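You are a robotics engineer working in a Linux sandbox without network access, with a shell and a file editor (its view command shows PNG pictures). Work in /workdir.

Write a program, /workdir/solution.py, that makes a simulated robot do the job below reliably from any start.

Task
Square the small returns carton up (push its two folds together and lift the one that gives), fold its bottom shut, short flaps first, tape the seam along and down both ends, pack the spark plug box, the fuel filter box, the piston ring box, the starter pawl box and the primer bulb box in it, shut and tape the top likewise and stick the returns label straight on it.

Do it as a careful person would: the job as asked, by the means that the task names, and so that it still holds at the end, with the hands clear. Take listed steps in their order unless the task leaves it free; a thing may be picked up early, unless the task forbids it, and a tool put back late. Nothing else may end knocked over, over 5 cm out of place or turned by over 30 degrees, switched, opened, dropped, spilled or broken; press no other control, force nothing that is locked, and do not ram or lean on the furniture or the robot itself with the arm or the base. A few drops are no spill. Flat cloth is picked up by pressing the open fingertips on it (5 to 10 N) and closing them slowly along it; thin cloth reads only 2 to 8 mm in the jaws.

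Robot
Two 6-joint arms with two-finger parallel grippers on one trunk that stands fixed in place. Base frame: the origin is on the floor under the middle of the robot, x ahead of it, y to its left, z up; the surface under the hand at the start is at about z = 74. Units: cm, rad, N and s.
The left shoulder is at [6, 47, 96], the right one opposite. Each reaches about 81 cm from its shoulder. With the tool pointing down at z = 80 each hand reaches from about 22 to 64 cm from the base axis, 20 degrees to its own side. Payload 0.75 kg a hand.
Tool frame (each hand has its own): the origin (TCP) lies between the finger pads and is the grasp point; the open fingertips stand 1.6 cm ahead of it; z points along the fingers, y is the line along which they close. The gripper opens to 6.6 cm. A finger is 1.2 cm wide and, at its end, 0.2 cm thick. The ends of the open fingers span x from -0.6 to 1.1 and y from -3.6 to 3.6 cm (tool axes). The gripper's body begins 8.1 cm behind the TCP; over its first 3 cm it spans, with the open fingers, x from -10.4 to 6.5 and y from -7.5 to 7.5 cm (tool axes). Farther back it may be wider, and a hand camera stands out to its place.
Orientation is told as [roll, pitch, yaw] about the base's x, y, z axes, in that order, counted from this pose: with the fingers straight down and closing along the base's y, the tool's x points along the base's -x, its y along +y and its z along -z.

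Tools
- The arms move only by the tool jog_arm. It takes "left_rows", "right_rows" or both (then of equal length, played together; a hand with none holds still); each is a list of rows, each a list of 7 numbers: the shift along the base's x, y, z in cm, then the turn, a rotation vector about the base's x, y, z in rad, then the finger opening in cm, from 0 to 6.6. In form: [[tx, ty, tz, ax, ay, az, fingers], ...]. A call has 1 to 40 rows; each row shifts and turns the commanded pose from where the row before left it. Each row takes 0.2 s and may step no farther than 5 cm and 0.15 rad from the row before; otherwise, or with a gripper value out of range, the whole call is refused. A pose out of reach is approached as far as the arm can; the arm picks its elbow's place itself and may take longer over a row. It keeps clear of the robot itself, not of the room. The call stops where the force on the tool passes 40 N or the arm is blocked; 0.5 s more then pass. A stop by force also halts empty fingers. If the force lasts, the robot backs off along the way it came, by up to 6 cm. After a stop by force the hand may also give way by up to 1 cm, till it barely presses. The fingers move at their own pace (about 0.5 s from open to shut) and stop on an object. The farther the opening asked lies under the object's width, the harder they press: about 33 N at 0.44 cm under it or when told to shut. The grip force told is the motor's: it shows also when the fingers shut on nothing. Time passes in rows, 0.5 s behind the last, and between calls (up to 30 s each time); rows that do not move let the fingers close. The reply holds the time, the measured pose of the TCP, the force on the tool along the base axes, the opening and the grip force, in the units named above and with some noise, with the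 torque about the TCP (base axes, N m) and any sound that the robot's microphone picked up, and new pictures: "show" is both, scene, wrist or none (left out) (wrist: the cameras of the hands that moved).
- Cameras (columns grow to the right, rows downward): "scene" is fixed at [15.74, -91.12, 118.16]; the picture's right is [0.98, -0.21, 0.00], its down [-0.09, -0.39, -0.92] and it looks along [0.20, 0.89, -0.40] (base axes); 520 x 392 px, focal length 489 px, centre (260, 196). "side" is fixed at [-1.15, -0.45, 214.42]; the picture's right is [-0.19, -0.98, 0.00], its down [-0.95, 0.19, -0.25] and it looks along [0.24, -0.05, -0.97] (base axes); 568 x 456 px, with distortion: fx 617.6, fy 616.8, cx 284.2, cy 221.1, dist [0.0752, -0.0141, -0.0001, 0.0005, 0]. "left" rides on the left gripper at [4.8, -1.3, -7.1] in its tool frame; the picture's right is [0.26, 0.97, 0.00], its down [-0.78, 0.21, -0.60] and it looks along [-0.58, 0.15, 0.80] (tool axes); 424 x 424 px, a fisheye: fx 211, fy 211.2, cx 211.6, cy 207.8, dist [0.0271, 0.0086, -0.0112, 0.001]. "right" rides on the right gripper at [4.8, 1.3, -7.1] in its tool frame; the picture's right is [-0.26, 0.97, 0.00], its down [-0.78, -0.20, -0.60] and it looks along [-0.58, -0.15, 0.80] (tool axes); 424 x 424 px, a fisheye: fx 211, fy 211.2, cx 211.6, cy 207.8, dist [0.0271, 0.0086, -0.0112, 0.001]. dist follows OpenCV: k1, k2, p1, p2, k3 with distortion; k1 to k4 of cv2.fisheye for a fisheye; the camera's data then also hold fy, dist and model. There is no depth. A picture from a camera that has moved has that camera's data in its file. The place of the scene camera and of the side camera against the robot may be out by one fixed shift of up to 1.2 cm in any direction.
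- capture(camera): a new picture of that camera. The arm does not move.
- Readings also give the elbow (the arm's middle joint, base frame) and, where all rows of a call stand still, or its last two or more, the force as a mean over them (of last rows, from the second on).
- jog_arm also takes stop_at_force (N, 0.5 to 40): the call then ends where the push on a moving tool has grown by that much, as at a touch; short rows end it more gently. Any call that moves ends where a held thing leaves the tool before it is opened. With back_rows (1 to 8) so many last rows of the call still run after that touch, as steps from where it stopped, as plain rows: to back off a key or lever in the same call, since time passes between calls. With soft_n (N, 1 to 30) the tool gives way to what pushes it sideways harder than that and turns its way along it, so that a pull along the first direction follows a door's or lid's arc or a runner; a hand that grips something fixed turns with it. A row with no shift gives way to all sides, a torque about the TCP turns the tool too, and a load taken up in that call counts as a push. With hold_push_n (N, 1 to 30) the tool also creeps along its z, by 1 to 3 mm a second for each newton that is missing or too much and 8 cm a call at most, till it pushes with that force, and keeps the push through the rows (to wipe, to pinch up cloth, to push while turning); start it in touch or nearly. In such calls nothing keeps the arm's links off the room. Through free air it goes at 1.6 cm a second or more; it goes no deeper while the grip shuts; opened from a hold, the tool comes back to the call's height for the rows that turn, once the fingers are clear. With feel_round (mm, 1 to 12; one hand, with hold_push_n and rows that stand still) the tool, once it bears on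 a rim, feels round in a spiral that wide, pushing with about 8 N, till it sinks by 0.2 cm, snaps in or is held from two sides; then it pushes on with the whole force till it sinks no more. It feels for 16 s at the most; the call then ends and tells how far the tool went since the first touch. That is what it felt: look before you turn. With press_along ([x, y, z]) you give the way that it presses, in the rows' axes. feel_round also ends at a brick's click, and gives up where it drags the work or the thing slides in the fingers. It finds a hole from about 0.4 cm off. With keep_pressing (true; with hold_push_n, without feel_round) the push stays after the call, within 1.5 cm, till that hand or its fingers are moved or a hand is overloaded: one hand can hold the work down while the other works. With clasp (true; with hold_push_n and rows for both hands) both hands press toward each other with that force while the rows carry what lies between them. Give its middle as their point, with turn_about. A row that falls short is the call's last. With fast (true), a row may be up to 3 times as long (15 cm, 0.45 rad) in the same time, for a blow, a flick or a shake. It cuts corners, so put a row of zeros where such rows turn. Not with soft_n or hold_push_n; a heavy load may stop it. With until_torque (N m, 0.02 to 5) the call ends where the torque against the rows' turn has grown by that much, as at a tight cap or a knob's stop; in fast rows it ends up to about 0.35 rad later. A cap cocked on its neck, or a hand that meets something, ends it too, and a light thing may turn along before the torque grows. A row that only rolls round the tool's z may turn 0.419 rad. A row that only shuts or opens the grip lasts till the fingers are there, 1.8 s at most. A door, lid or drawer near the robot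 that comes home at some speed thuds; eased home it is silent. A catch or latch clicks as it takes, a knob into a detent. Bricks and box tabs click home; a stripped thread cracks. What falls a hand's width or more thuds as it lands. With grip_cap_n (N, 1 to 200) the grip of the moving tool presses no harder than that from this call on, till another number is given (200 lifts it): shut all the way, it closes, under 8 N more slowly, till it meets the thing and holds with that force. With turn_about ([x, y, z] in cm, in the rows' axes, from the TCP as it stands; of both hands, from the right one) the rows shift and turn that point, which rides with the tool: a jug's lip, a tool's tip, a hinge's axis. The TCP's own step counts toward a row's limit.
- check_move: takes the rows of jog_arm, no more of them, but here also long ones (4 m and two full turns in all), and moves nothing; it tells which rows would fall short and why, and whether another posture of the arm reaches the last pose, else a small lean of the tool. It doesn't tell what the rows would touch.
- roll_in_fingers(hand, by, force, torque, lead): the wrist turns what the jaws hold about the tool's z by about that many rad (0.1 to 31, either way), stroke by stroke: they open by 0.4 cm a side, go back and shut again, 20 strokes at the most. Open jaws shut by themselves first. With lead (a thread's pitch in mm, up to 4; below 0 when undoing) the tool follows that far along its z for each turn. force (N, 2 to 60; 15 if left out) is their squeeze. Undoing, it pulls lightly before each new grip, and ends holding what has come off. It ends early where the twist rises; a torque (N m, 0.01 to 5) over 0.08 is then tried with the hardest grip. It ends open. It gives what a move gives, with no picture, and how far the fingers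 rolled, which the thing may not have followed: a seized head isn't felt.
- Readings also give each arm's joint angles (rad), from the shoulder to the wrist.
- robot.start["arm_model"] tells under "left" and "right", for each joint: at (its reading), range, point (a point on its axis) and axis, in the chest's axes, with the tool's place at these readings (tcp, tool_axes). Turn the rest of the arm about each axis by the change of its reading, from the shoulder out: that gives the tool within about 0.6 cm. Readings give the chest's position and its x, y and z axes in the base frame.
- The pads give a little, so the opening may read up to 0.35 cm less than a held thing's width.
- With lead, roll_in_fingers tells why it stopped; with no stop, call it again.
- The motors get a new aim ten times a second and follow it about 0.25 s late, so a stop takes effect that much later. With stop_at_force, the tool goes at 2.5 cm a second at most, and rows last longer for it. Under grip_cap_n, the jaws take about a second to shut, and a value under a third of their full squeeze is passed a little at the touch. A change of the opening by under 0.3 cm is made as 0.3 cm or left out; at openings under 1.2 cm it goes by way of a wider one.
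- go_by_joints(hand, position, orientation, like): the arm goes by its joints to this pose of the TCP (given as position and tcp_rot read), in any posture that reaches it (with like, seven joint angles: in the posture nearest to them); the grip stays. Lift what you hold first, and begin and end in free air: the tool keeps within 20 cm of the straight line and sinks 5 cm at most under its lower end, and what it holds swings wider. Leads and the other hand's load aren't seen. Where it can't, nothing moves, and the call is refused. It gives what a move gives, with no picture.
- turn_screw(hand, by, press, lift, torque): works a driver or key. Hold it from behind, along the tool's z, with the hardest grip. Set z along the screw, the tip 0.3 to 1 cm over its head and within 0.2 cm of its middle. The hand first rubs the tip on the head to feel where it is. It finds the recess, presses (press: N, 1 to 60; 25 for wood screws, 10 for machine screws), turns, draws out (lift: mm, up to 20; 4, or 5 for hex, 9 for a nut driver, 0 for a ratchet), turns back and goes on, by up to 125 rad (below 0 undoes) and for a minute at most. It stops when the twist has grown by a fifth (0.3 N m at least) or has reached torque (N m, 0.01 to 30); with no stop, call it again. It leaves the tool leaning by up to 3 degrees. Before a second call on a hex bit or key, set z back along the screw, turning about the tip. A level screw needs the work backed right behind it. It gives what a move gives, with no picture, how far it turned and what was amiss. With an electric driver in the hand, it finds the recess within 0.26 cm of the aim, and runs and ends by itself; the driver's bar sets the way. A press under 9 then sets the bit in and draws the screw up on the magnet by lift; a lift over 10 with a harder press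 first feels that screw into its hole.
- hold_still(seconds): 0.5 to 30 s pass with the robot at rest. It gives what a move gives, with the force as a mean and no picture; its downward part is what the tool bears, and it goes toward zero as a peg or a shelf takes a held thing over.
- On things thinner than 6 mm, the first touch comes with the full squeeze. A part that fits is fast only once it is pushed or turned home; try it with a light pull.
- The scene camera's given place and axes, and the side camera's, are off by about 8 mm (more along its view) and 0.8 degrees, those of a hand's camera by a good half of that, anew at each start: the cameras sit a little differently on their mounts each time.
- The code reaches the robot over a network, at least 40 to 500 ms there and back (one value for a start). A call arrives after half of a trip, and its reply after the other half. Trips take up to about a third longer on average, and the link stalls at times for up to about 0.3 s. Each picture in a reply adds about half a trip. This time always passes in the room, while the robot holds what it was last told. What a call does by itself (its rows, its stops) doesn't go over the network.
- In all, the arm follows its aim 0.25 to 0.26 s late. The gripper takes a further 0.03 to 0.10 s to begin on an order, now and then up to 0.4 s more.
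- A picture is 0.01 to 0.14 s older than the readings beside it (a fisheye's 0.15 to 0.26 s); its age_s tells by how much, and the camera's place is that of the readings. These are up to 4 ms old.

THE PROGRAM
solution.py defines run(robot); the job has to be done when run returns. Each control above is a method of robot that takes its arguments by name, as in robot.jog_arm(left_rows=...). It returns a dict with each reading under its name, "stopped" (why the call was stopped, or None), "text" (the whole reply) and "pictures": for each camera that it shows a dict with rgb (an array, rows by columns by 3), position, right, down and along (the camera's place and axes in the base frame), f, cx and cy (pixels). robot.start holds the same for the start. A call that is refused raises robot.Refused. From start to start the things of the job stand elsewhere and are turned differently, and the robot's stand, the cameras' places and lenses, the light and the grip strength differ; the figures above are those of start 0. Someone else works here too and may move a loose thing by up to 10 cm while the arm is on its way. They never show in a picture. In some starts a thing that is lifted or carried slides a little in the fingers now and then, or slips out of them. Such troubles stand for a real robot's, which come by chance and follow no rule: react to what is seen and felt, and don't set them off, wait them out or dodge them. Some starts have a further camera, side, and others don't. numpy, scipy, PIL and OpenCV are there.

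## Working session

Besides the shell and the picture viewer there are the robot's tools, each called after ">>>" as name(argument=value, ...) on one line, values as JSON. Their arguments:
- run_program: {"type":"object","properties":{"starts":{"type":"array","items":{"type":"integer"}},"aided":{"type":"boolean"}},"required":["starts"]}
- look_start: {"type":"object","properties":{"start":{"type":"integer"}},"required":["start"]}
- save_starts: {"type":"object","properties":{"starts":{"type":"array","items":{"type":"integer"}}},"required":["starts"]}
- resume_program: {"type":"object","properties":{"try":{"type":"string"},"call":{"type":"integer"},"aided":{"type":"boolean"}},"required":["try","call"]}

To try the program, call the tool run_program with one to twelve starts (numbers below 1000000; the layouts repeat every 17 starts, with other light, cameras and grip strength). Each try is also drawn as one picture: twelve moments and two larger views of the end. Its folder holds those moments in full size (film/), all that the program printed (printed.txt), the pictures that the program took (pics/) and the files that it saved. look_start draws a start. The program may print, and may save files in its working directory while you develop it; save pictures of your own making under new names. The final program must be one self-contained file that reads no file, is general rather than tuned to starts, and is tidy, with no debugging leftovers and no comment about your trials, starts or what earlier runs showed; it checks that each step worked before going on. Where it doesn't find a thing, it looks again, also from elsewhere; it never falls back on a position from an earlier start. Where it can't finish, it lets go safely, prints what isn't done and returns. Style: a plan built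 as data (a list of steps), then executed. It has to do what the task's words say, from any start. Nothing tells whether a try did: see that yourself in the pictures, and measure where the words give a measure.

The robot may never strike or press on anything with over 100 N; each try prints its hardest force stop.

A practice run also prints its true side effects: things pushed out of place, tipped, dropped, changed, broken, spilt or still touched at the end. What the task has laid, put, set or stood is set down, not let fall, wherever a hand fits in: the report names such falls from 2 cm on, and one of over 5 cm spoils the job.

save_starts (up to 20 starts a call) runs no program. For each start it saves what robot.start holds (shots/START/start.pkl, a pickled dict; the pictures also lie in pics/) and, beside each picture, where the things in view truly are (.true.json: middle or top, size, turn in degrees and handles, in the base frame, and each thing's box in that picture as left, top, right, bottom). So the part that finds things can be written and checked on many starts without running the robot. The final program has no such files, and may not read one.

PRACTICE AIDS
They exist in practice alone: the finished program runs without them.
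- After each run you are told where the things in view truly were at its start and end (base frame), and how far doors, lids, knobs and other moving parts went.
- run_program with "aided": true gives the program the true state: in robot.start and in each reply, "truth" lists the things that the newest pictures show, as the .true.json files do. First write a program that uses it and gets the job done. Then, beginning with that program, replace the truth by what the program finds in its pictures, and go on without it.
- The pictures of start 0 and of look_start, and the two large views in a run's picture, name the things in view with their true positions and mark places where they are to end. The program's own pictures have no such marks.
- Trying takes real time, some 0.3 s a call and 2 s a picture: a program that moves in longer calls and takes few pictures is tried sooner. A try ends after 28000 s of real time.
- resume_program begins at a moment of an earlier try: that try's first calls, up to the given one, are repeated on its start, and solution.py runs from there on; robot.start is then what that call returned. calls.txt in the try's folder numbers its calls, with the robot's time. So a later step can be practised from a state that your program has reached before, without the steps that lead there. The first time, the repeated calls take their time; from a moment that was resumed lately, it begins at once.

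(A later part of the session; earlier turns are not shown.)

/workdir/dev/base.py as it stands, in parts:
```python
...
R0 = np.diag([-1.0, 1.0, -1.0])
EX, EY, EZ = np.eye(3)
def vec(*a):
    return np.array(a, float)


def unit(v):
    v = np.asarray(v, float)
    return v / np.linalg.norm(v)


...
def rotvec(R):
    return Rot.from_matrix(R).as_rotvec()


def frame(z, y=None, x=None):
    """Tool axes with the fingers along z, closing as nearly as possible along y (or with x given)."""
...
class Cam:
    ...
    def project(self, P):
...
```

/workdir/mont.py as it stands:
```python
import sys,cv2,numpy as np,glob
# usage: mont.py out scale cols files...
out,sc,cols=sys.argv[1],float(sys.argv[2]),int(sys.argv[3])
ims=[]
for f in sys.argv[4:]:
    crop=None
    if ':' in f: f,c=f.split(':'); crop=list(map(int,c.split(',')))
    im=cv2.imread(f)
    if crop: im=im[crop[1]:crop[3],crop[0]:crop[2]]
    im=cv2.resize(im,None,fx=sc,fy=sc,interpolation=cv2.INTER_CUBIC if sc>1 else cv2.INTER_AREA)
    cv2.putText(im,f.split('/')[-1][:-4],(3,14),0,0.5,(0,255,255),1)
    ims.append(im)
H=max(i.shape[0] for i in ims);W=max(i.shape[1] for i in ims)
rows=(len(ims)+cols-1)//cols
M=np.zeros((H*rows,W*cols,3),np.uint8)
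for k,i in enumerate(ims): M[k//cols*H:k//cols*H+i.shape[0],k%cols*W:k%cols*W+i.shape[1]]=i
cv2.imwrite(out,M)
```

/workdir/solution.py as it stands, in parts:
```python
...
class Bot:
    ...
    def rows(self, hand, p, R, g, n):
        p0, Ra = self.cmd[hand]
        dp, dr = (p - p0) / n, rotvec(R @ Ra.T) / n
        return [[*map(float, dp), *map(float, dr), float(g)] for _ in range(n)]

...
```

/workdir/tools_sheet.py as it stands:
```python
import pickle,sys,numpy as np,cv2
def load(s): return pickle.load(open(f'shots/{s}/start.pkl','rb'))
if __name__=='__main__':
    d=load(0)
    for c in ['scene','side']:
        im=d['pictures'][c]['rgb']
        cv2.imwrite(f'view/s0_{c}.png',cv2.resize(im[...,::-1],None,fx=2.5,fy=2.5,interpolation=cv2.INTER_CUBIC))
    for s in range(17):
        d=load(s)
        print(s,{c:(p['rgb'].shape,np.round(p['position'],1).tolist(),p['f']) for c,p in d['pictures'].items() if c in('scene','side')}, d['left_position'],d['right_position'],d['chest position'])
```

View /workdir/view/a.png

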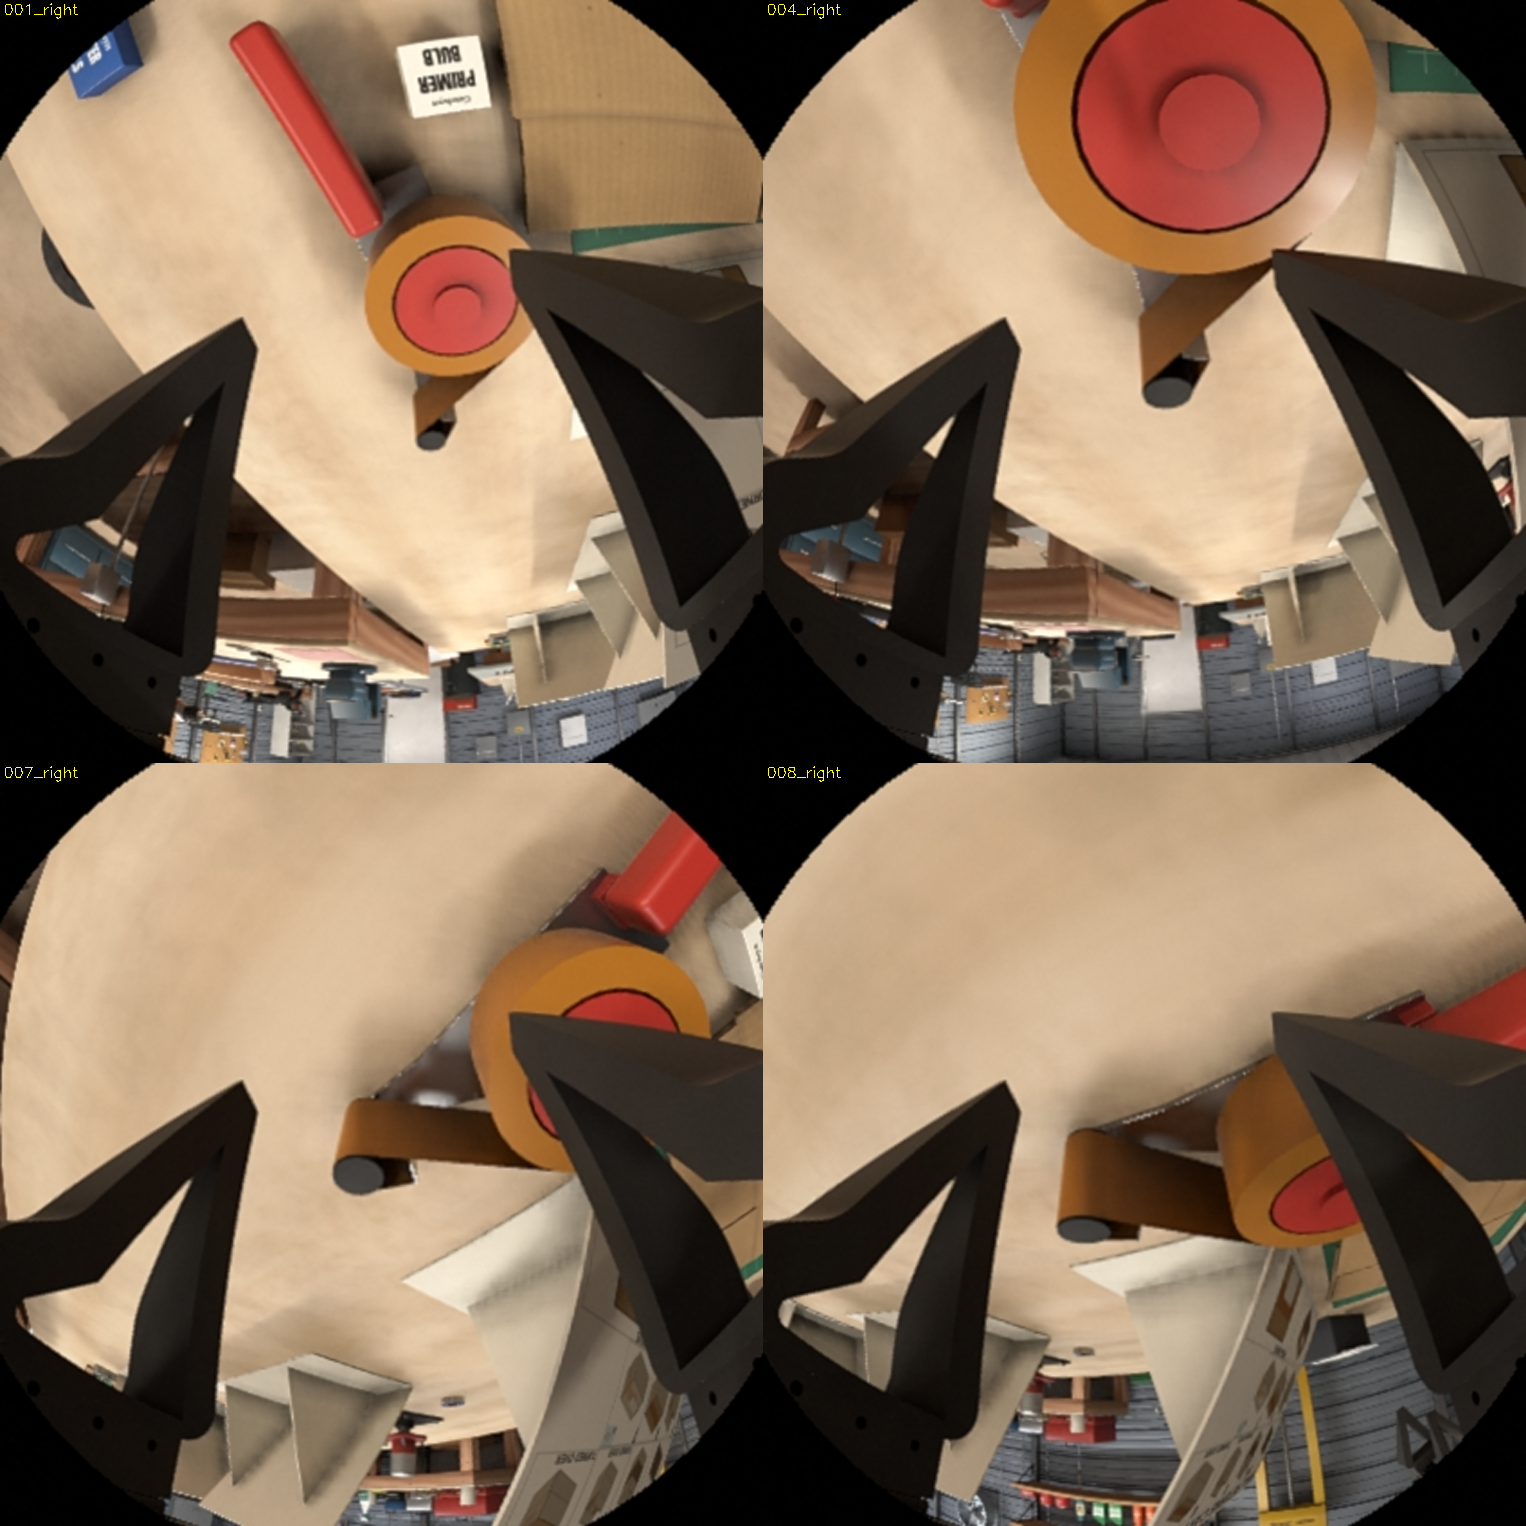

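View /workdir/view/b.png

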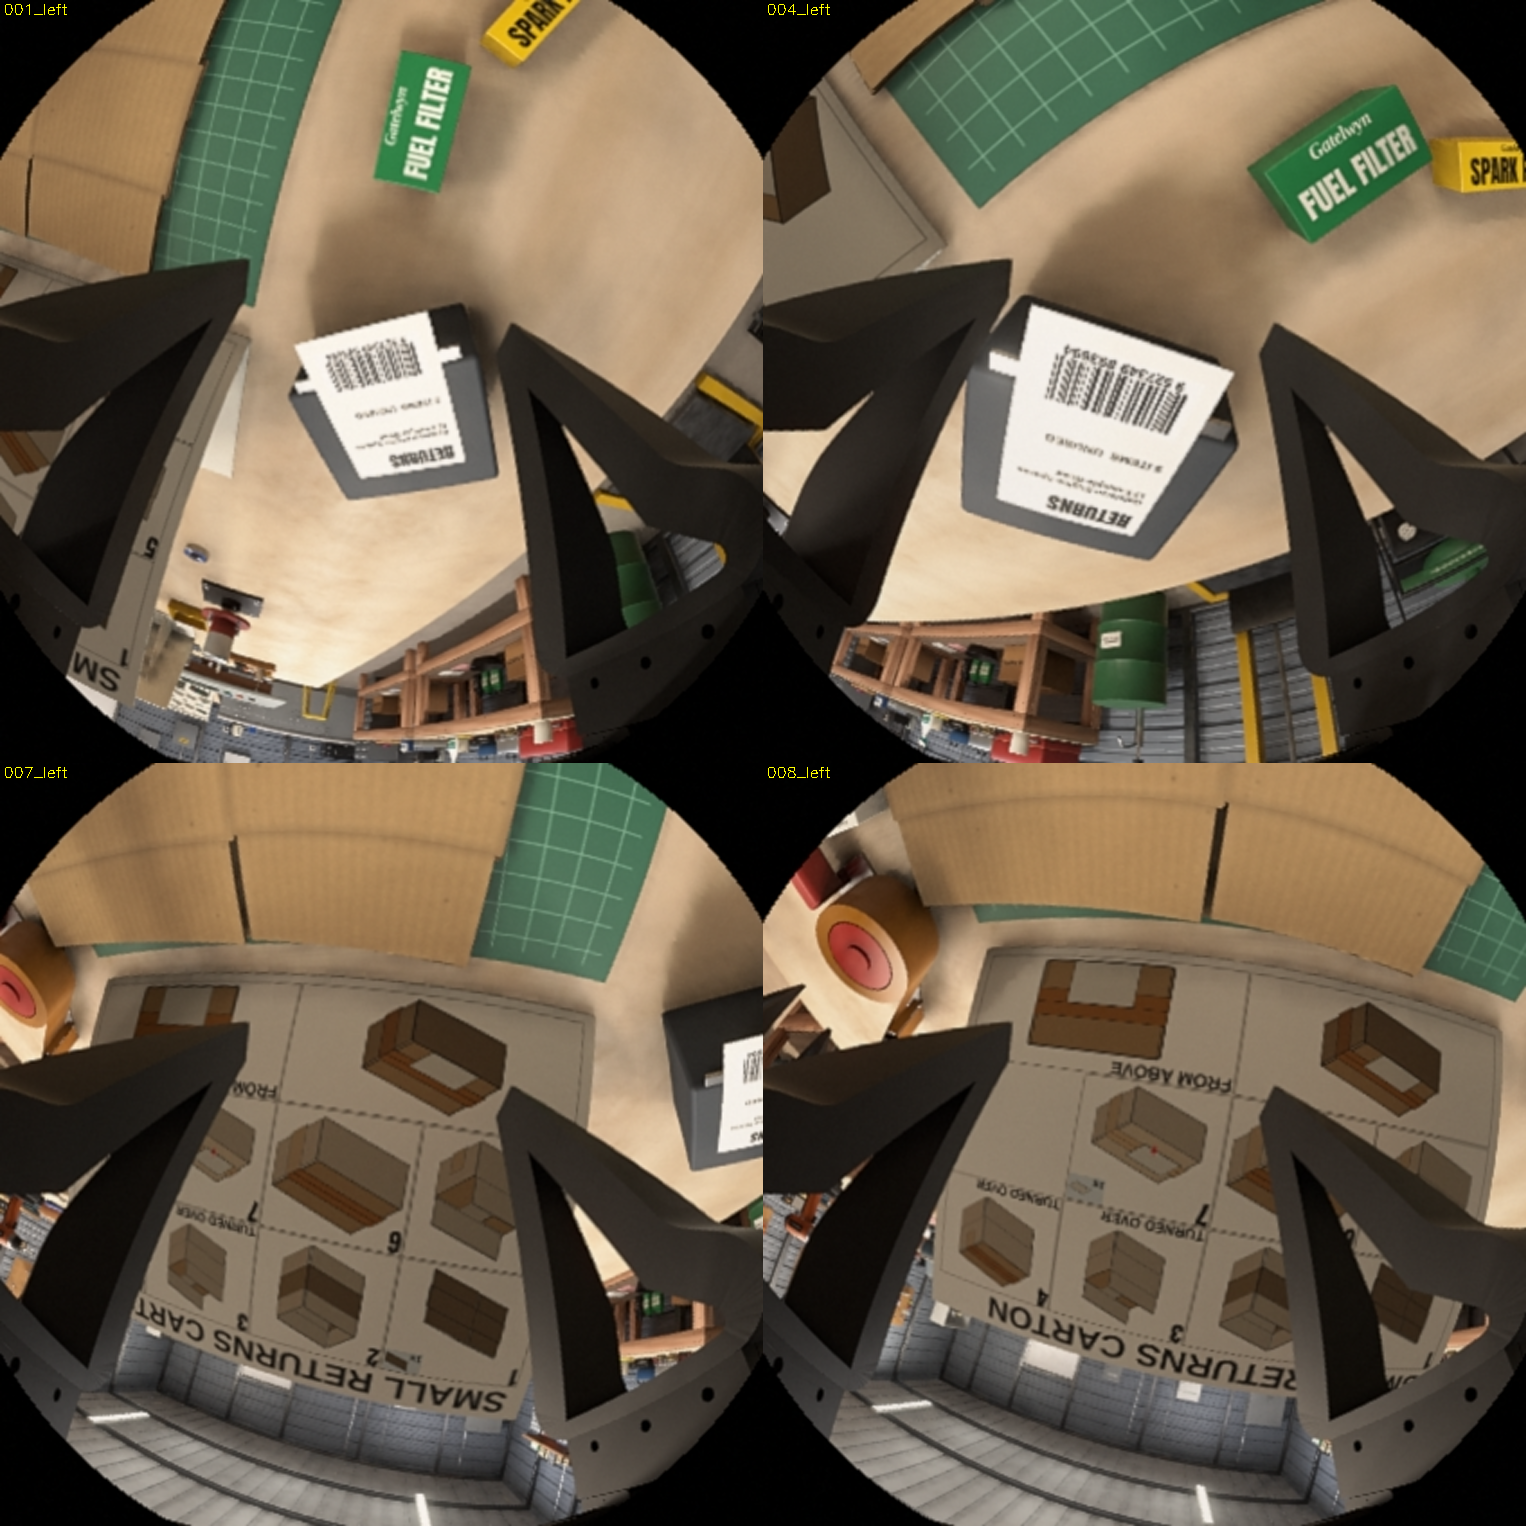

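```bash
cd /workdir; cat > dev/vt.py <<'E'
import sys,json; sys.path.insert(0,'/workdir/dev')
from base import *
def cam(path):
    j=json.load(open(path+'.json')); j['rgb']=cv2.imread(path+'.png')[...,::-1]
    return Cam(j)
def rect(c,o,u,v,w,h,s,grid=None):
    """picture of plane o+a*u+b*v, a right in 0..w, b down in 0..h"""
    a,b=np.meshgrid(np.arange(int(w*s))/s,np.arange(int(h*s))/s)
    P=np.asarray(o,float)+a[...,None]*np.asarray(u,float)+b[...,None]*np.asarray(v,float)
    px=c.project(P).astype(np.float32)
    im=cv2.remap(np.ascontiguousarray(c.rgb[...,::-1]),px[...,0],px[...,1],cv2.INTER_CUBIC)
    if grid:
        for i in range(0,int(w)+1,grid):
            for j in range(0,int(h)+1,grid): cv2.circle(im,(int(i*s),int(j*s)),1,(255,255,0),-1)
    return im
E
cat > t4.py <<'E'
from dev.vt import *
P='runs/002_start0/pics/'
ims=[]
for f,z in [('011_right',79.4),('011_right',74.2),('007_right',79.4),('007_right',74.2)]:
    ims.append(rect(cam(P+f),(58,-26,z),EX,-EY,14,12,45,1))
cv2.imwrite('view/a.png',np.vstack([np.hstack(ims[:2]),np.hstack(ims[2:])]))
c=cam(P+'008_left')
up=unit(vec(0.64,0,0.77))
cv2.imwrite('view/b.png',np.clip(rect(c,vec(60,24,74)+up*38,-EY,-up,48,40,22)*1.6,0,255))
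E
python3 t4.py
```

```text
[ WARN:0@0.819] global loadsave.cpp:1063 imwrite_ Unsupported depth image for selected encoder is fallbacked to CV_8U.
```

View /workdir/view/a.png

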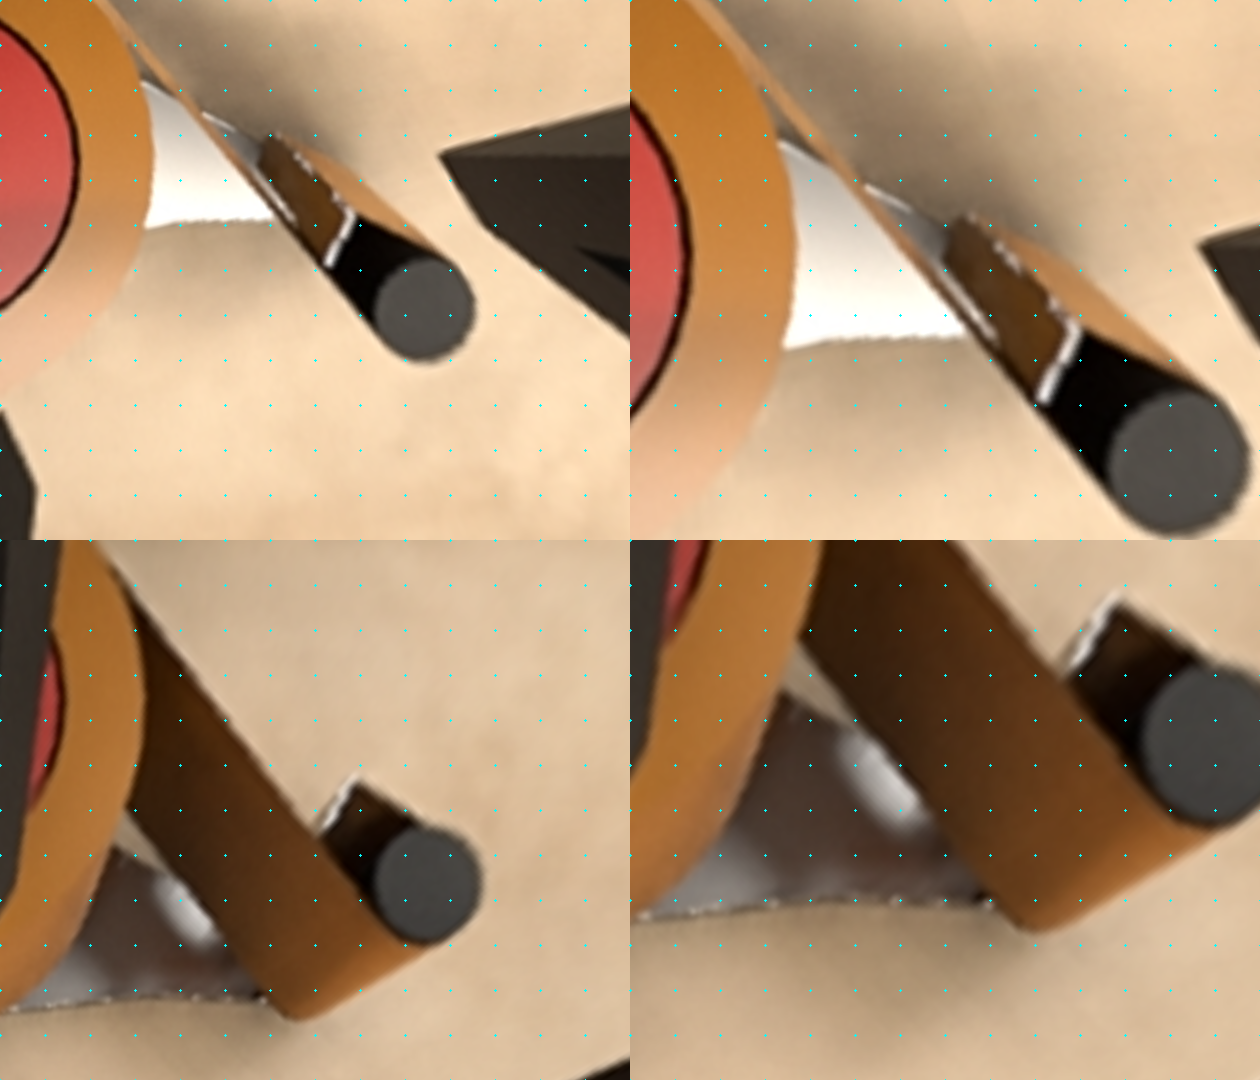

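View /workdir/view/b.png

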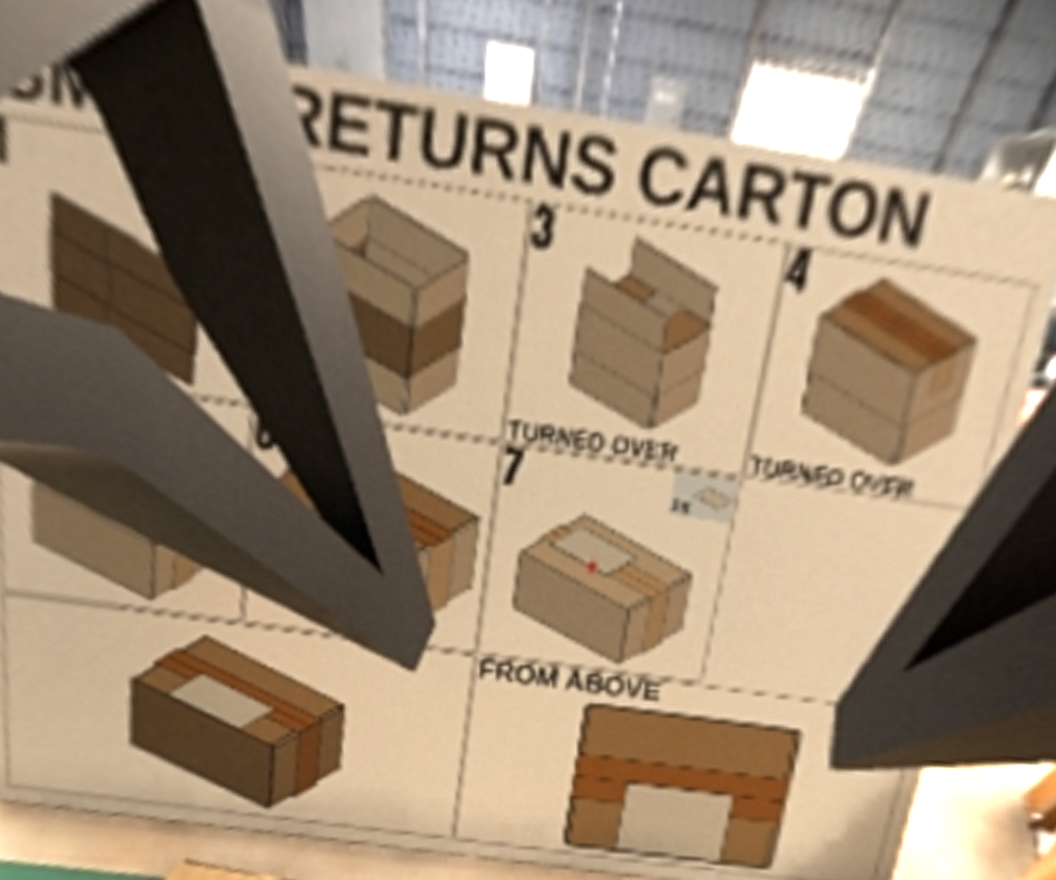

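```bash
cd /workdir && cat > dev/motion0.py <<'E'

HANDS = ('left', 'right')
SIDE = {'left': -1, 'right': 1}
UPPER, BEND, FORE, TOOL = math.hypot(30, 6), math.atan2(6, 30), 30.0, 20.0
LOW = vec(-3.05, -1.81, 0.04, -3.05, -1.83, -3.05)
HIGH = vec(3.05, 1.22, 3.10, 3.05, 2.19, 3.05)


def rz(a):
    c, s = math.cos(a), math.sin(a)
    return np.array([[c, -s, 0], [s, c, 0], [0, 0, 1.0]])


def ry(a):
    c, s = math.cos(a), math.sin(a)
    return np.array([[c, 0, s], [0, 1.0, 0], [-s, 0, c]])


def shoulder(hand):
    return vec(6, -47 * SIDE[hand], 96)


def fk(hand, q, links=False):
    s = SIDE[hand]
    A = rz(s * q[0])
    elbow = shoulder(hand) + UPPER * (A @ ry(q[1] + BEND))[:, 2]
    B = A @ ry(q[1] + q[2])
    wrist = elbow + FORE * B[:, 2]
    R = B @ rz(s * q[3]) @ ry(q[4]) @ rz(s * q[5])
    if links:
        return elbow, wrist
    return wrist + TOOL * R[:, 2], R


def ik(hand, p, R, near=None):
    """Joint angles for a tool pose and the margin to the nearest limit (below zero: out of reach)."""
    s = SIDE[hand]
    w = np.asarray(p, float) - TOOL * R[:, 2] - shoulder(hand)
    d = np.linalg.norm(w)
    spare = (UPPER + FORE - 0.3 - d) / 10
    d = min(d, UPPER + FORE - 1e-6)
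    az = math.atan2(w[1], w[0])
    lean = math.atan2(math.hypot(w[0], w[1]), w[2])
    a = math.acos((UPPER ** 2 + d * d - FORE ** 2) / (2 * UPPER * d))
    b = math.acos((FORE ** 2 + d * d - UPPER ** 2) / (2 * FORE * d))
    q2 = lean - a - BEND
    q4 = lean + b - q2
    M = (rz(az) @ ry(q2 + q4)).T @ R
    pitch = math.acos(np.clip(M[2, 2], -1, 1))
    roll, spin = math.atan2(M[1, 2], M[0, 2]), math.atan2(M[2, 1], -M[2, 0])
    wrap = lambda t: (t + math.pi) % (2 * math.pi) - math.pi
    options = [vec(s * az, q2, q4, s * roll, pitch, s * spin),
               vec(s * az, q2, q4, wrap(s * roll + math.pi), -pitch, wrap(s * spin + math.pi))]
    q = options[0] if near is None else min(options, key=lambda o: np.abs(o - near).sum())
    return q, min(spare, (q - LOW).min(), (HIGH - q).min())


def pose_of(reply, hand):
    return (np.array(reply[hand + '_position'], float),
            Rot.from_euler('xyz', reply[hand + '_tcp_rot']).as_matrix() @ R0)


def joints_of(reply, hand):
    return np.delete(np.array(reply[hand + '_joint angles'], float), 2)


def between(a, b, t):
    return a[0] + (b[0] - a[0]) * t, Rot.from_rotvec(rotvec(b[1] @ a[1].T) * t).as_matrix() @ a[1]


class Bot:
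    def __init__(self, robot, cmd=None):
        self.robot = robot
        self.last = robot.start
        self.cmd = {h: pose_of(robot.start, h) for h in HANDS}
        self.grip = {h: min(6.6, max(0, robot.start[h + '_opening'])) for h in HANDS}
        self.calls = 0
        self.truth = {}

    def pose(self, hand):
        return pose_of(self.last, hand)

    def play(self, tracks, settle=0, show='none', quiet=False, **kw):
        """tracks: hand -> list of (p, R, grip), one per row."""
        n = max(map(len, tracks.values())) + settle
        tracks = {h: t + [t[-1]] * (n - len(t)) for h, t in tracks.items()}
        for i in range(0, n, 40):
            args = {}
            for h, t in tracks.items():
                rows, (p0, Ra) = [], self.cmd[h]
                for p, R, g in t[i:i + 40]:
                    rows.append([round(float(x), 5) for x in (*(p - p0), *rotvec(R @ Ra.T), g)])
                    p0, Ra = p, R
                args[h + '_rows'] = rows
                self.cmd[h], self.grip[h] = (np.array(p0, float), Ra), g
            self.last = self.robot.jog_arm(show=show if i + 40 >= n else 'none', **args, **kw)
            self.calls += 1
            self.note(self.last)
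            if not quiet or self.last['stopped']:
                self.report(tracks)
            if self.last['stopped']:
                for h in tracks:
                    self.cmd[h] = self.pose(h)
                break
        return self.last

    def report(self, hands):
        for h in hands:
            (p, R), (q, S) = self.cmd[h], self.pose(h)
            print('#%d t%.0f' % (self.calls, self.last['time']), h[0], np.round(p, 1), 'e', np.round(q - p, 1), 're', np.round(np.degrees(rotvec(S @ R.T))).astype(int),
                  'F', self.last[h + '_contact_force'], 'o', self.last[h + '_opening'], self.last[h + '_gripper_force'], self.last['stopped'] or '')
        extra = [l for l in self.last['text'].split('\n') if not l.startswith(('time', 'left_', 'right_', 'chest', 'left joints', 'right joints', 'truth'))]
        if extra:
            print('   ', ' | '.join(extra)[:300])

    def note(self, r):
        for t in r.get('truth') or []:
            self.truth[t['name'].replace('small returns ', '')] = t

    def move(self, step=3.0, turn=0.12, **kw):
        """hand=(p, R, grip) or a list of such waypoints; straight lines between them."""
        goals = {h: kw.pop(h) for h in HANDS if h in kw}
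        goals = {h: g if isinstance(g, list) else [g] for h, g in goals.items()}
        m = max(map(len, goals.values()))
        tracks = {h: [] for h in goals}
        at = {h: (*self.cmd[h], self.grip[h]) for h in goals}
        for k in range(m):
            to = {}
            for h, g in goals.items():
                w = g[min(k, len(g) - 1)]
                to[h] = tuple(at[h][i] if i >= len(w) or w[i] is None else (np.array(w[i], float) if i < 2 else w[i]) for i in range(3))
            n = max(max(1, math.ceil(np.linalg.norm(to[h][0] - at[h][0]) / step - 1e-6),
                        math.ceil(np.linalg.norm(rotvec(to[h][1] @ at[h][1].T)) / turn - 1e-6)) for h in goals)
            for h in goals:
                tracks[h] += [(*between(at[h], to[h], (i + 1) / n), to[h][2]) for i in range(n)]
            at = to
        for h, t in tracks.items():
            q = joints_of(self.last, h)
            for p, R, _ in t:
                q2, margin = ik(h, p, R, q)
                if margin < 0 or np.abs(q2 - q).max() > 0.7:
                    print('WARN', h, np.round(p, 1), 'margin %.2f' % margin, np.round(q, 2), np.round(q2, 2))
                    break
                q = q2
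        return self.play(tracks, **kw)

    def swing(self, **kw):
        """Free move along a straight line in joint space."""
        goals = {h: kw.pop(h) for h in HANDS if h in kw}
        ends = {}
        for h, g in goals.items():
            q0 = ik(h, *self.cmd[h], joints_of(self.last, h))[0]
            q1, margin = ik(h, g[0], g[1], g[3] if len(g) > 3 else None)
            if margin < 0:
                print('WARN swing', h, margin, np.round(q1, 2))
            ends[h] = q0, q1, g[2]
        n = 1
        while True:
            tracks = {h: [(*fk(h, a + (b - a) * i / n), g) for i in range(n + 1)] for h, (a, b, g) in ends.items()}
            worst = max(max(np.linalg.norm(u[0] - v[0]) / 4, np.linalg.norm(rotvec(u[1] @ v[1].T)) / 0.13)
                        for t in tracks.values() for u, v in zip(t, t[1:]))
            worst = max(worst, max(np.abs(b - a).max() / n / 0.2 for a, b, _ in ends.values()))
            if worst <= 1:
                break
            n = max(n + 1, int(n * worst))
        return self.play({h: t[1:] for h, t in tracks.items()}, **kw)

    def look(self, *cams):
        for c in cams:
            r = self.robot.capture(camera=c)
            self.calls += 1
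            self.note(r)
        return r

    def state(self, *cams):
        self.truth = {}
        self.look(*(cams or ('side',)))
        s = []
        for n, t in sorted(self.truth.items()):
            if 'now' in t:
                w = n.split()
                s.append('%s=%d' % (''.join(x[0] for x in w[1:]), t['now']))
            elif n in ('carton', 'red tape gun', 'carton inside'):
                s.append('%s %s yaw %s tilt %s' % (n, t.get('centre', t.get('top')), t['yaw'], t.get('tilt')))
        print('   STATE', '; '.join(s))
E
cat > dev/e2.py <<'E'

def run(robot):
    b = Bot(robot); b.note(robot.start)
    T = b.truth
    a = unit(vec(*T['carton back wall']['axis'][:2], 0)); a = a if a[0] > 0 else -a
    n = np.cross(EZ, a)   # to the left
    piv = np.array(T['carton back wall']['pivot'], float); piv[2] = 74.5
    hinge = piv + 15 * n; lf = piv + 37 * n
    print(piv, hinge, lf, a)
    def tool(h, tilt):
        s = SIDE[h]
        z = -EZ * math.cos(math.radians(tilt)) + s * n * math.sin(math.radians(tilt))
        return frame(z, x=-s * n - 0.001 * EZ)
    tip = lambda p, R: p - 1.6 * R[:, 2]
    RL, RR = tool('left', 25), tool('right', 25)
    b.swing(left=(tip(lf + 2 * n + 8 * EZ, RL), RL, 6.6), right=(tip(piv - 2 * n + 8 * EZ, RR), RR, 6.6))
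    b.move(left=(tip(lf + 1.7 * n + 2 * EZ, RL),), right=(tip(piv - 1.7 * n + 2 * EZ, RR),), settle=2, show='both')
    b.move(left=(tip(lf + 1.7 * n + 0.0 * EZ, RL),), right=(tip(piv - 1.7 * n + 0.0 * EZ, RR),), step=0.5, settle=2, show='both')
    b.move(left=(tip(lf + 0.6 * n + 0.0 * EZ, RL),), right=(tip(piv - 0.0 * n + 0.0 * EZ, RR),), step=0.3, settle=2)
    b.state('side', 'scene')
    for th, r in [(5, 14.6), (10, 14.5), (20, 14.3), (40, 14), (60, 13.5), (90, 13), (110, 13)]:
        p = hinge - n * r * math.cos(math.radians(th)) + EZ * r * math.sin(math.radians(th))
        RR = tool('right', 25 + th * 0.5)
        b.move(right=(tip(p, RR), RR), step=1.0, settle=1)
        b.state('scene')
    b.move(right=(b.cmd['right'][0] - 16 * n + 3 * EZ,), step=1.5, settle=5)
    b.state('scene')
    robot.hold_still(seconds=10)
    b.state('scene', 'side')
E
cat > mk.sh <<'E'
#!/bin/sh
cd /workdir; cat dev/base.py dev/motion0.py "$@" > solution.py; python3 -c "import solution"
E
chmod +x mk.sh; ./mk.sh dev/e2.py; python3 -c "
from solution import *
from tools_sheet import load
for s in (0,3):
  d=load(s)
  for h in HANDS:
    q=joints_of(d,h); p,R=fk(h,q); P,S=pose_of(d,h); print((p-P).round(2),rotvec(R@S.T).round(3),(ik(h,P,S)[0]-q).round(3))
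"
```

```text
[ 0.   -0.03 -0.04] [0.002 0.002 0.   ] [-0.    -0.003  0.003  0.    -0.003 -0.001]
[ 0.03  0.05 -0.05] [0.    0.001 0.002] [ 0.001 -0.002  0.002 -0.001  0.     0.002]
[ 0.01  0.03 -0.06] [0.    0.002 0.001] [ 0.001 -0.002  0.001 -0.    -0.001  0.001]
[ 0.03  0.06 -0.08] [-0.001  0.002 -0.   ] [ 0.001 -0.003  0.002 -0.002 -0.     0.   ]
```

>>> run_program(starts=[3], aided=true)

```text
start 3: the program ran to its end; ended at 36 s after 25 calls; force stops 2, the hardest at 48 N; side effects: none; picture: runs/003_start3/film.png
truly, at the start (base frame, cm): small returns carton middle [36.3, 9.3, 74.4], turned -87.0 degrees; spark plug box middle [26.2, 36.3, 75.3], turned 157.0 degrees; small returns carton inside top [31.9, 9.1, 82.0], turned -87.0 degrees; fuel filter box middle [36.2, 43.5, 75.7], turned -115.0 degrees; piston ring box middle [38.4, -43.6, 75.0], turned -100.0 degrees; starter pawl box middle [23.6, -29.5, 75.2], turned -80.0 degrees; primer bulb box middle [31.8, -22.7, 75.6], turned -105.0 degrees; returns label middle [48.6, 39.1, 81.5], turned -90.0 degrees; label feeder middle [51.2, 39.1, 77.7], turned -90.0 degrees; small returns carton left top flap middle [44.6, 13.2, 75.0], turned to 0.0 degrees (shut 90.0, open 0.0); small returns carton back bottom flap middle [28.2, -6.1, 75.3], turned to 0.0 degrees (shut 90.0, open 0.0); small returns carton left wall middle [36.2, 12.8, 75.0], turned to 2.0 degrees (shut 90.0, open 0.0); small returns carton back wall middle [37.0, -5.7, 75.3], turned to 178.0 degrees (shut 90.0, open 0.0); small returns carton front top flap middle [45.2, 9.7, 74.4], turned to 0.0 degrees (shut 90.0, open 0.0); small returns carton left bottom flap middle [27.7, 12.4, 75.0], turned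 to 0.0 degrees (shut 90.0, open 0.0); small returns carton back top flap middle [45.9, -5.3, 75.3], turned to 0.0 degrees (shut 90.0, open 0.0)
truly, at the end (base frame, cm): small returns carton middle [38.2, 11.6, 74.4], turned -86.0 degrees; spark plug box middle [26.2, 36.3, 75.3], turned 157.0 degrees; small returns carton inside top [33.8, 11.3, 82.0], turned -86.0 degrees; fuel filter box middle [36.2, 43.5, 75.7], turned -115.0 degrees; piston ring box middle [38.4, -43.6, 75.0], turned -100.0 degrees; starter pawl box middle [23.6, -29.5, 75.2], turned -80.0 degrees; primer bulb box middle [31.6, -22.8, 75.6], turned -105.0 degrees; returns label middle [48.6, 39.1, 81.5], turned -90.0 degrees; small returns carton left wall middle [37.9, 15.9, 78.0], turned to 25.4 degrees (shut 90.0, open 0.0); small returns carton left bottom flap middle [29.4, 15.3, 78.0], turned to -0.3 degrees (shut 90.0, open 0.0); small returns carton left top flap middle [46.4, 16.5, 78.0], turned to 0.0 degrees (shut 90.0, open 0.0); small returns carton front bottom flap middle [29.4, 10.9, 74.5], turned to 1.2 degrees (shut 90.0, open 0.0); small returns carton front top flap middle [47.1, 12.2, 74.4], turned to 0.1 degrees (shut 90.0, open 0.0); red tape gun middle [48.4, -26.1, 76.9], turned 10.0 degrees; small returns carton right wall middle [39.5, -6.2, 77.6], turned to 25.4 degrees (shut 90.0, open 0.0); label feeder middle [51.2, 39.1, 77.7], turned -90.0 degrees
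truly, parts that move: small returns carton left top flap turns from 90 (shut) to 0 (open) degrees: 0 at the start, 0 to 0 on the way, 0 at the end; small returns carton back bottom flap turns from 90 (shut) to 0 (open) degrees: 0 at the start, 0 to 0 on the way, 0 at the end; small returns carton left wall turns from 90 (shut) to 0 (open) degrees: 2 at the start, 2 to 74.1 on the way, 25.4 at the end; small returns carton back wall turns from 90 (shut) to 0 (open) degrees: 178 at the start, 106 to 178 on the way, 106 at the end; small returns carton front top flap turns from 90 (shut) to 0 (open) degrees: 0 at the start, 0 to 0.1 on the way, 0.1 at the end; small returns carton left bottom flap turns from 90 (shut) to 0 (open) degrees: 0 at the start, -0.3 to 0 on the way, -0.3 at the end; small returns carton back top flap turns from 90 (shut) to 0 (open) degrees: 0 at the start, 0 to 0 on the way, 0 at the end; small returns carton front bottom flap turns from 90 (shut) to 0 (open) degrees: 0 at the start, 0 to 1.4 on the way, 1.2 at the end
7] e [-0.2 -1.  -1. ] re [-1  3  0] F [3.8, -2.4, -2.9] o 6.6 0.1 
   STATE carton [36.3, 9.8, 75.3] yaw -87.0 tilt 5; bbf=0; bw=178; fbf=0; carton inside [31.8, 10.2, 83.0] yaw -87.0 tilt None; lbf=0; ltf=0; lw=2; rbf=0; rw=2
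#13 t16 r [ 37.3 -13.6  84.6] e [-0.  -1.4 -1.1] re [-2  3 -1] F [1.5, -7.8, -2.2] o 6.6 0.1 
   STATE carton [36.5, 10.2, 74.5] yaw -87.0 tilt 1; bbf=0; bw=149; fbf=1; carton inside [31.9, 10.0, 82.1] yaw -87.0 tilt None; lbf=0; ltf=0; lw=30; rbf=0; rw=30
#15 t18 r [37.2 -9.8 87.1] e [ 0.4 -0.9  1. ] re [ 1  2 -1] F [-3.4, -11.7, 12.5] o 6.6 0.1 
   STATE carton [36.7, 10.2, 74.5] yaw -86.0 tilt 1; bw=125; fbf=1; carton inside [32.1, 9.9, 82.1] yaw -86.0 tilt None; lbf=0; ltf=0; lw=55; rbf=0; rtf=0; rw=55
#17 t20 r [36.8 -3.2 88. ] e [ 1.1 -3.   1.9] re [-2  2 -1] F [1.9, -1.4, 2.4] o 6.6 0.0 stopped in row 7 (right hand): the force on the tool passed its limit at 45 N (the readings are from after the stop); the commanded pose is now the measured one
    stops so far: 1, the hardest at 45 N | stopped in row 7 (right hand): the force on the tool passed its limit at 45 N (the readings are from after the stop); the commanded pose is now the measured one
   STATE carton [37.2, 10.6, 74.4] yaw -87.0 tilt 0; bw=106; fbf=1; carton inside [32.8, 10.3, 82.0] yaw -87.0 tilt None; lbf=0; ltf=0; lw=73; rbf=0; rtf=0; rw=73
#19 t21 r [36.6  1.1 87. ] e [ 2.6 -6.5  2.8] re [-7  0 -3] F [2.0, -1.3, 1.1] o 6.6 0.0 stopped in row 5 (right hand): the force on the tool passed its limit at 48 N (the readings are from after the stop); the commanded pose is now the measured one
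    stops so far: 2, the hardest at 48 N | stopped in row 5 (right hand): the force on the tool passed its limit at 48 N (the readings are from after the stop); the commanded pose is now the measured one
   STATE carton [38.3, 11.7, 74.4] yaw -86.0 tilt 0; bw=106; fbf=1; carton inside [33.9, 11.4, 82.0] yaw -86.0 tilt None; lbf=0; ltf=0; lw=74; rbf=0; rtf=0; rw=74
#21 t25 r [ 40.  -21.3  92.8] e [-0.2  0.1 -0.2] re [0 0 0] F [3.9, 1.0, -3.0] o 6.6 0.1 
    stops so far: 2, the hardest at 48 N
   STATE carton [38.2, 11.6, 74.4] yaw -86.0 tilt 0; fbf=1; ftf=0; carton inside [33.8, 11.3, 82.0] yaw -86.0 tilt None; lbf=0; ltf=0; lw=25; rw=25; red tape gun [48.4, -26.1, 76.9] yaw 10.0 tilt 0
   STATE carton [38.2, 11.6, 74.4] yaw -86.0 tilt 0; fbf=1; ftf=0; carton inside [33.8, 11.3, 82.0] yaw -86.0 tilt None; lbf=0; ltf=0; lw=25; rw=25; red tape gun [48.4, -26.1, 76.9] yaw 10.0 tilt 0
```

```bash
cd /workdir; head -24 runs/003_start3/printed.txt | cut -c1-200; ls runs/003_start3/pics/*.png | xargs -n1 basename | tr '\n' ' '; P=runs/003_start3/pics; python3 mont.py view/a.png 1 3 $(ls $P/*scene.png | tail -n +3 | tail -9)
```

```text
[ 37.5 -16.7  74.5] [36.75093575 -1.71871492 74.5       ] [35.65230817 20.25383654 74.5       ] [ 0.99875234  0.04993762 -0.        ]
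#1 t4 l [35.5 22.9 84. ] e [0.1 0.1 0.7] re [-1  1  0] F [2.0, 0.9, 3.0] o 6.6 0.0 
#1 t4 r [ 37.6 -19.4  84. ] e [-0.1  0.   0.8] re [0 1 1] F [1.0, -0.3, 1.8] o 6.6 0.1 
#2 t6 l [35.5 22.6 78. ] e [0.  0.1 0.6] re [-1  0  0] F [0.6, 0.9, 2.7] o 6.6 0.0 
#2 t6 r [ 37.6 -19.1  78. ] e [-0.  -0.2  0.8] re [0 1 0] F [0.6, -0.4, 1.6] o 6.6 0.1 
#3 t8 l [35.5 22.6 76. ] e [-0.1  0.2  0.5] re [-1  1  0] F [0.1, 0.3, 1.5] o 6.6 0.1 
#3 t8 r [ 37.6 -19.1  76. ] e [-0.  -0.1  1.1] re [1 1 0] F [0.6, 1.8, 6.1] o 6.6 0.2 
#4 t10 l [35.6 21.5 76. ] e [-0.3  0.3  0.4] re [-1  1  0] F [-2.9, 1.8, 1.2] o 6.6 0.1 
#4 t10 r [ 37.5 -17.4  76. ] e [-0.4 -0.4  0.5] re [0 2 1] F [-2.6, -3.0, 1.9] o 6.6 0.1 
   STATE carton [36.3, 9.3, 74.4] yaw -87.0 tilt 0; bbf=0; bw=178; fbf=0; carton inside [31.9, 9.1, 82.0] yaw -87.0 tilt None; lbf=0; ltf=0; lw=2; rbf=0; rw=2
#7 t11 r [ 37.5 -17.   77.2] e [-0.4 -0.4 -0.5] re [-1  2  0] F [2.7, 0.9, -2.9] o 6.6 0.1 
   STATE carton [36.3, 9.5, 74.4] yaw -87.0 tilt 0; bbf=0; bw=178; fbf=0; carton inside [31.8, 9.3, 82.1] yaw -87.0 tilt None; lbf=0; ltf=0; lw=2; rbf=0; rw=2
#9 t12 r [ 37.5 -16.8  78.4] e [-0.5 -0.6 -0.8] re [-1  3  0] F [4.1, 1.2, -2.5] o 6.6 0.0 
   STATE carton [36.2, 9.5, 74.7] yaw -87.0 tilt 2; bbf=0; bw=178; fbf=0; carton inside [31.8, 9.5, 82.3] yaw -87.0 tilt None; lbf=0; ltf=0; lw=2; rbf=0; rw=2
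#11 t14 r [ 37.5 -16.1  80.7] e [-0.2 -1.  -1. ] re [-1  3  0] F [3.8, -2.4, -2.9] o 6.6 0.1 
   STATE carton [36.3, 9.8, 75.3] yaw -87.0 tilt 5; bbf=0; bw=178; fbf=0; carton inside [31.8, 10.2, 83.0] yaw -87.0 tilt None; lbf=0; ltf=0; lw=2; rbf=0; rw=2
#13 t16 r [ 37.3 -13.6  84.6] e [-0.  -1.4 -1.1] re [-2  3 -1] F [1.5, -7.8, -2.2] o 6.6 0.1 
   STATE carton [36.5, 10.2, 74.5] yaw -87.0 tilt 1; bbf=0; bw=149; fbf=1; carton inside [31.9, 10.0, 82.1] yaw -87.0 tilt None; lbf=0; ltf=0; lw=30; rbf=0; rw=30
#15 t18 r [37.2 -9.8 87.1] e [ 0.4 -0.9  1. ] re [ 1  2 -1] F [-3.4, -11.7, 12.5] o 6.6 0.1 
   STATE carton [36.7, 10.2, 74.5] yaw -86.0 tilt 1; bw=125; fbf=1; carton inside [32.1, 9.9, 82.1] yaw -86.0 tilt None; lbf=0; ltf=0; lw=55; rbf=0; rtf=0; rw=55
#17 t20 r [36.8 -3.2 88. ] e [ 1.1 -3.   1.9] re [-2  2 -1] F [1.9, -1.4, 2.4] o 6.6 0.0 stopped in row 7 (right hand): the force on the tool passed its limit at 45 N (the readings are from after the 
    stops so far: 1, the hardest at 45 N | stopped in row 7 (right hand): the force on the tool passed its limit at 45 N (the readings are from after the stop); the commanded pose is now the measured 
   STATE carton [37.2, 10.6, 74.4] yaw -87.0 tilt 0; bw=106; fbf=1; carton inside [32.8, 10.3, 82.0] yaw -87.0 tilt None; lbf=0; ltf=0; lw=73; rbf=0; rtf=0; rw=73
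#19 t21 r [36.6  1.1 87. ] e [ 2.6 -6.5  2.8] re [-7  0 -3] F [2.0, -1.3, 1.1] o 6.6 0.0 stopped in row 5 (right hand): the force on the tool passed its limit at 48 N (the readings are from after the 
000_left.png 000_right.png 000_scene.png 000_side.png 002_left.png 002_right.png 002_scene.png 003_left.png 003_right.png 003_scene.png 005_side.png 006_scene.png 008_scene.png 010_scene.png 012_scene.png 014_scene.png 016_scene.png 018_scene.png 020_scene.png 022_scene.png 025_scene.png 026_side.png 
```

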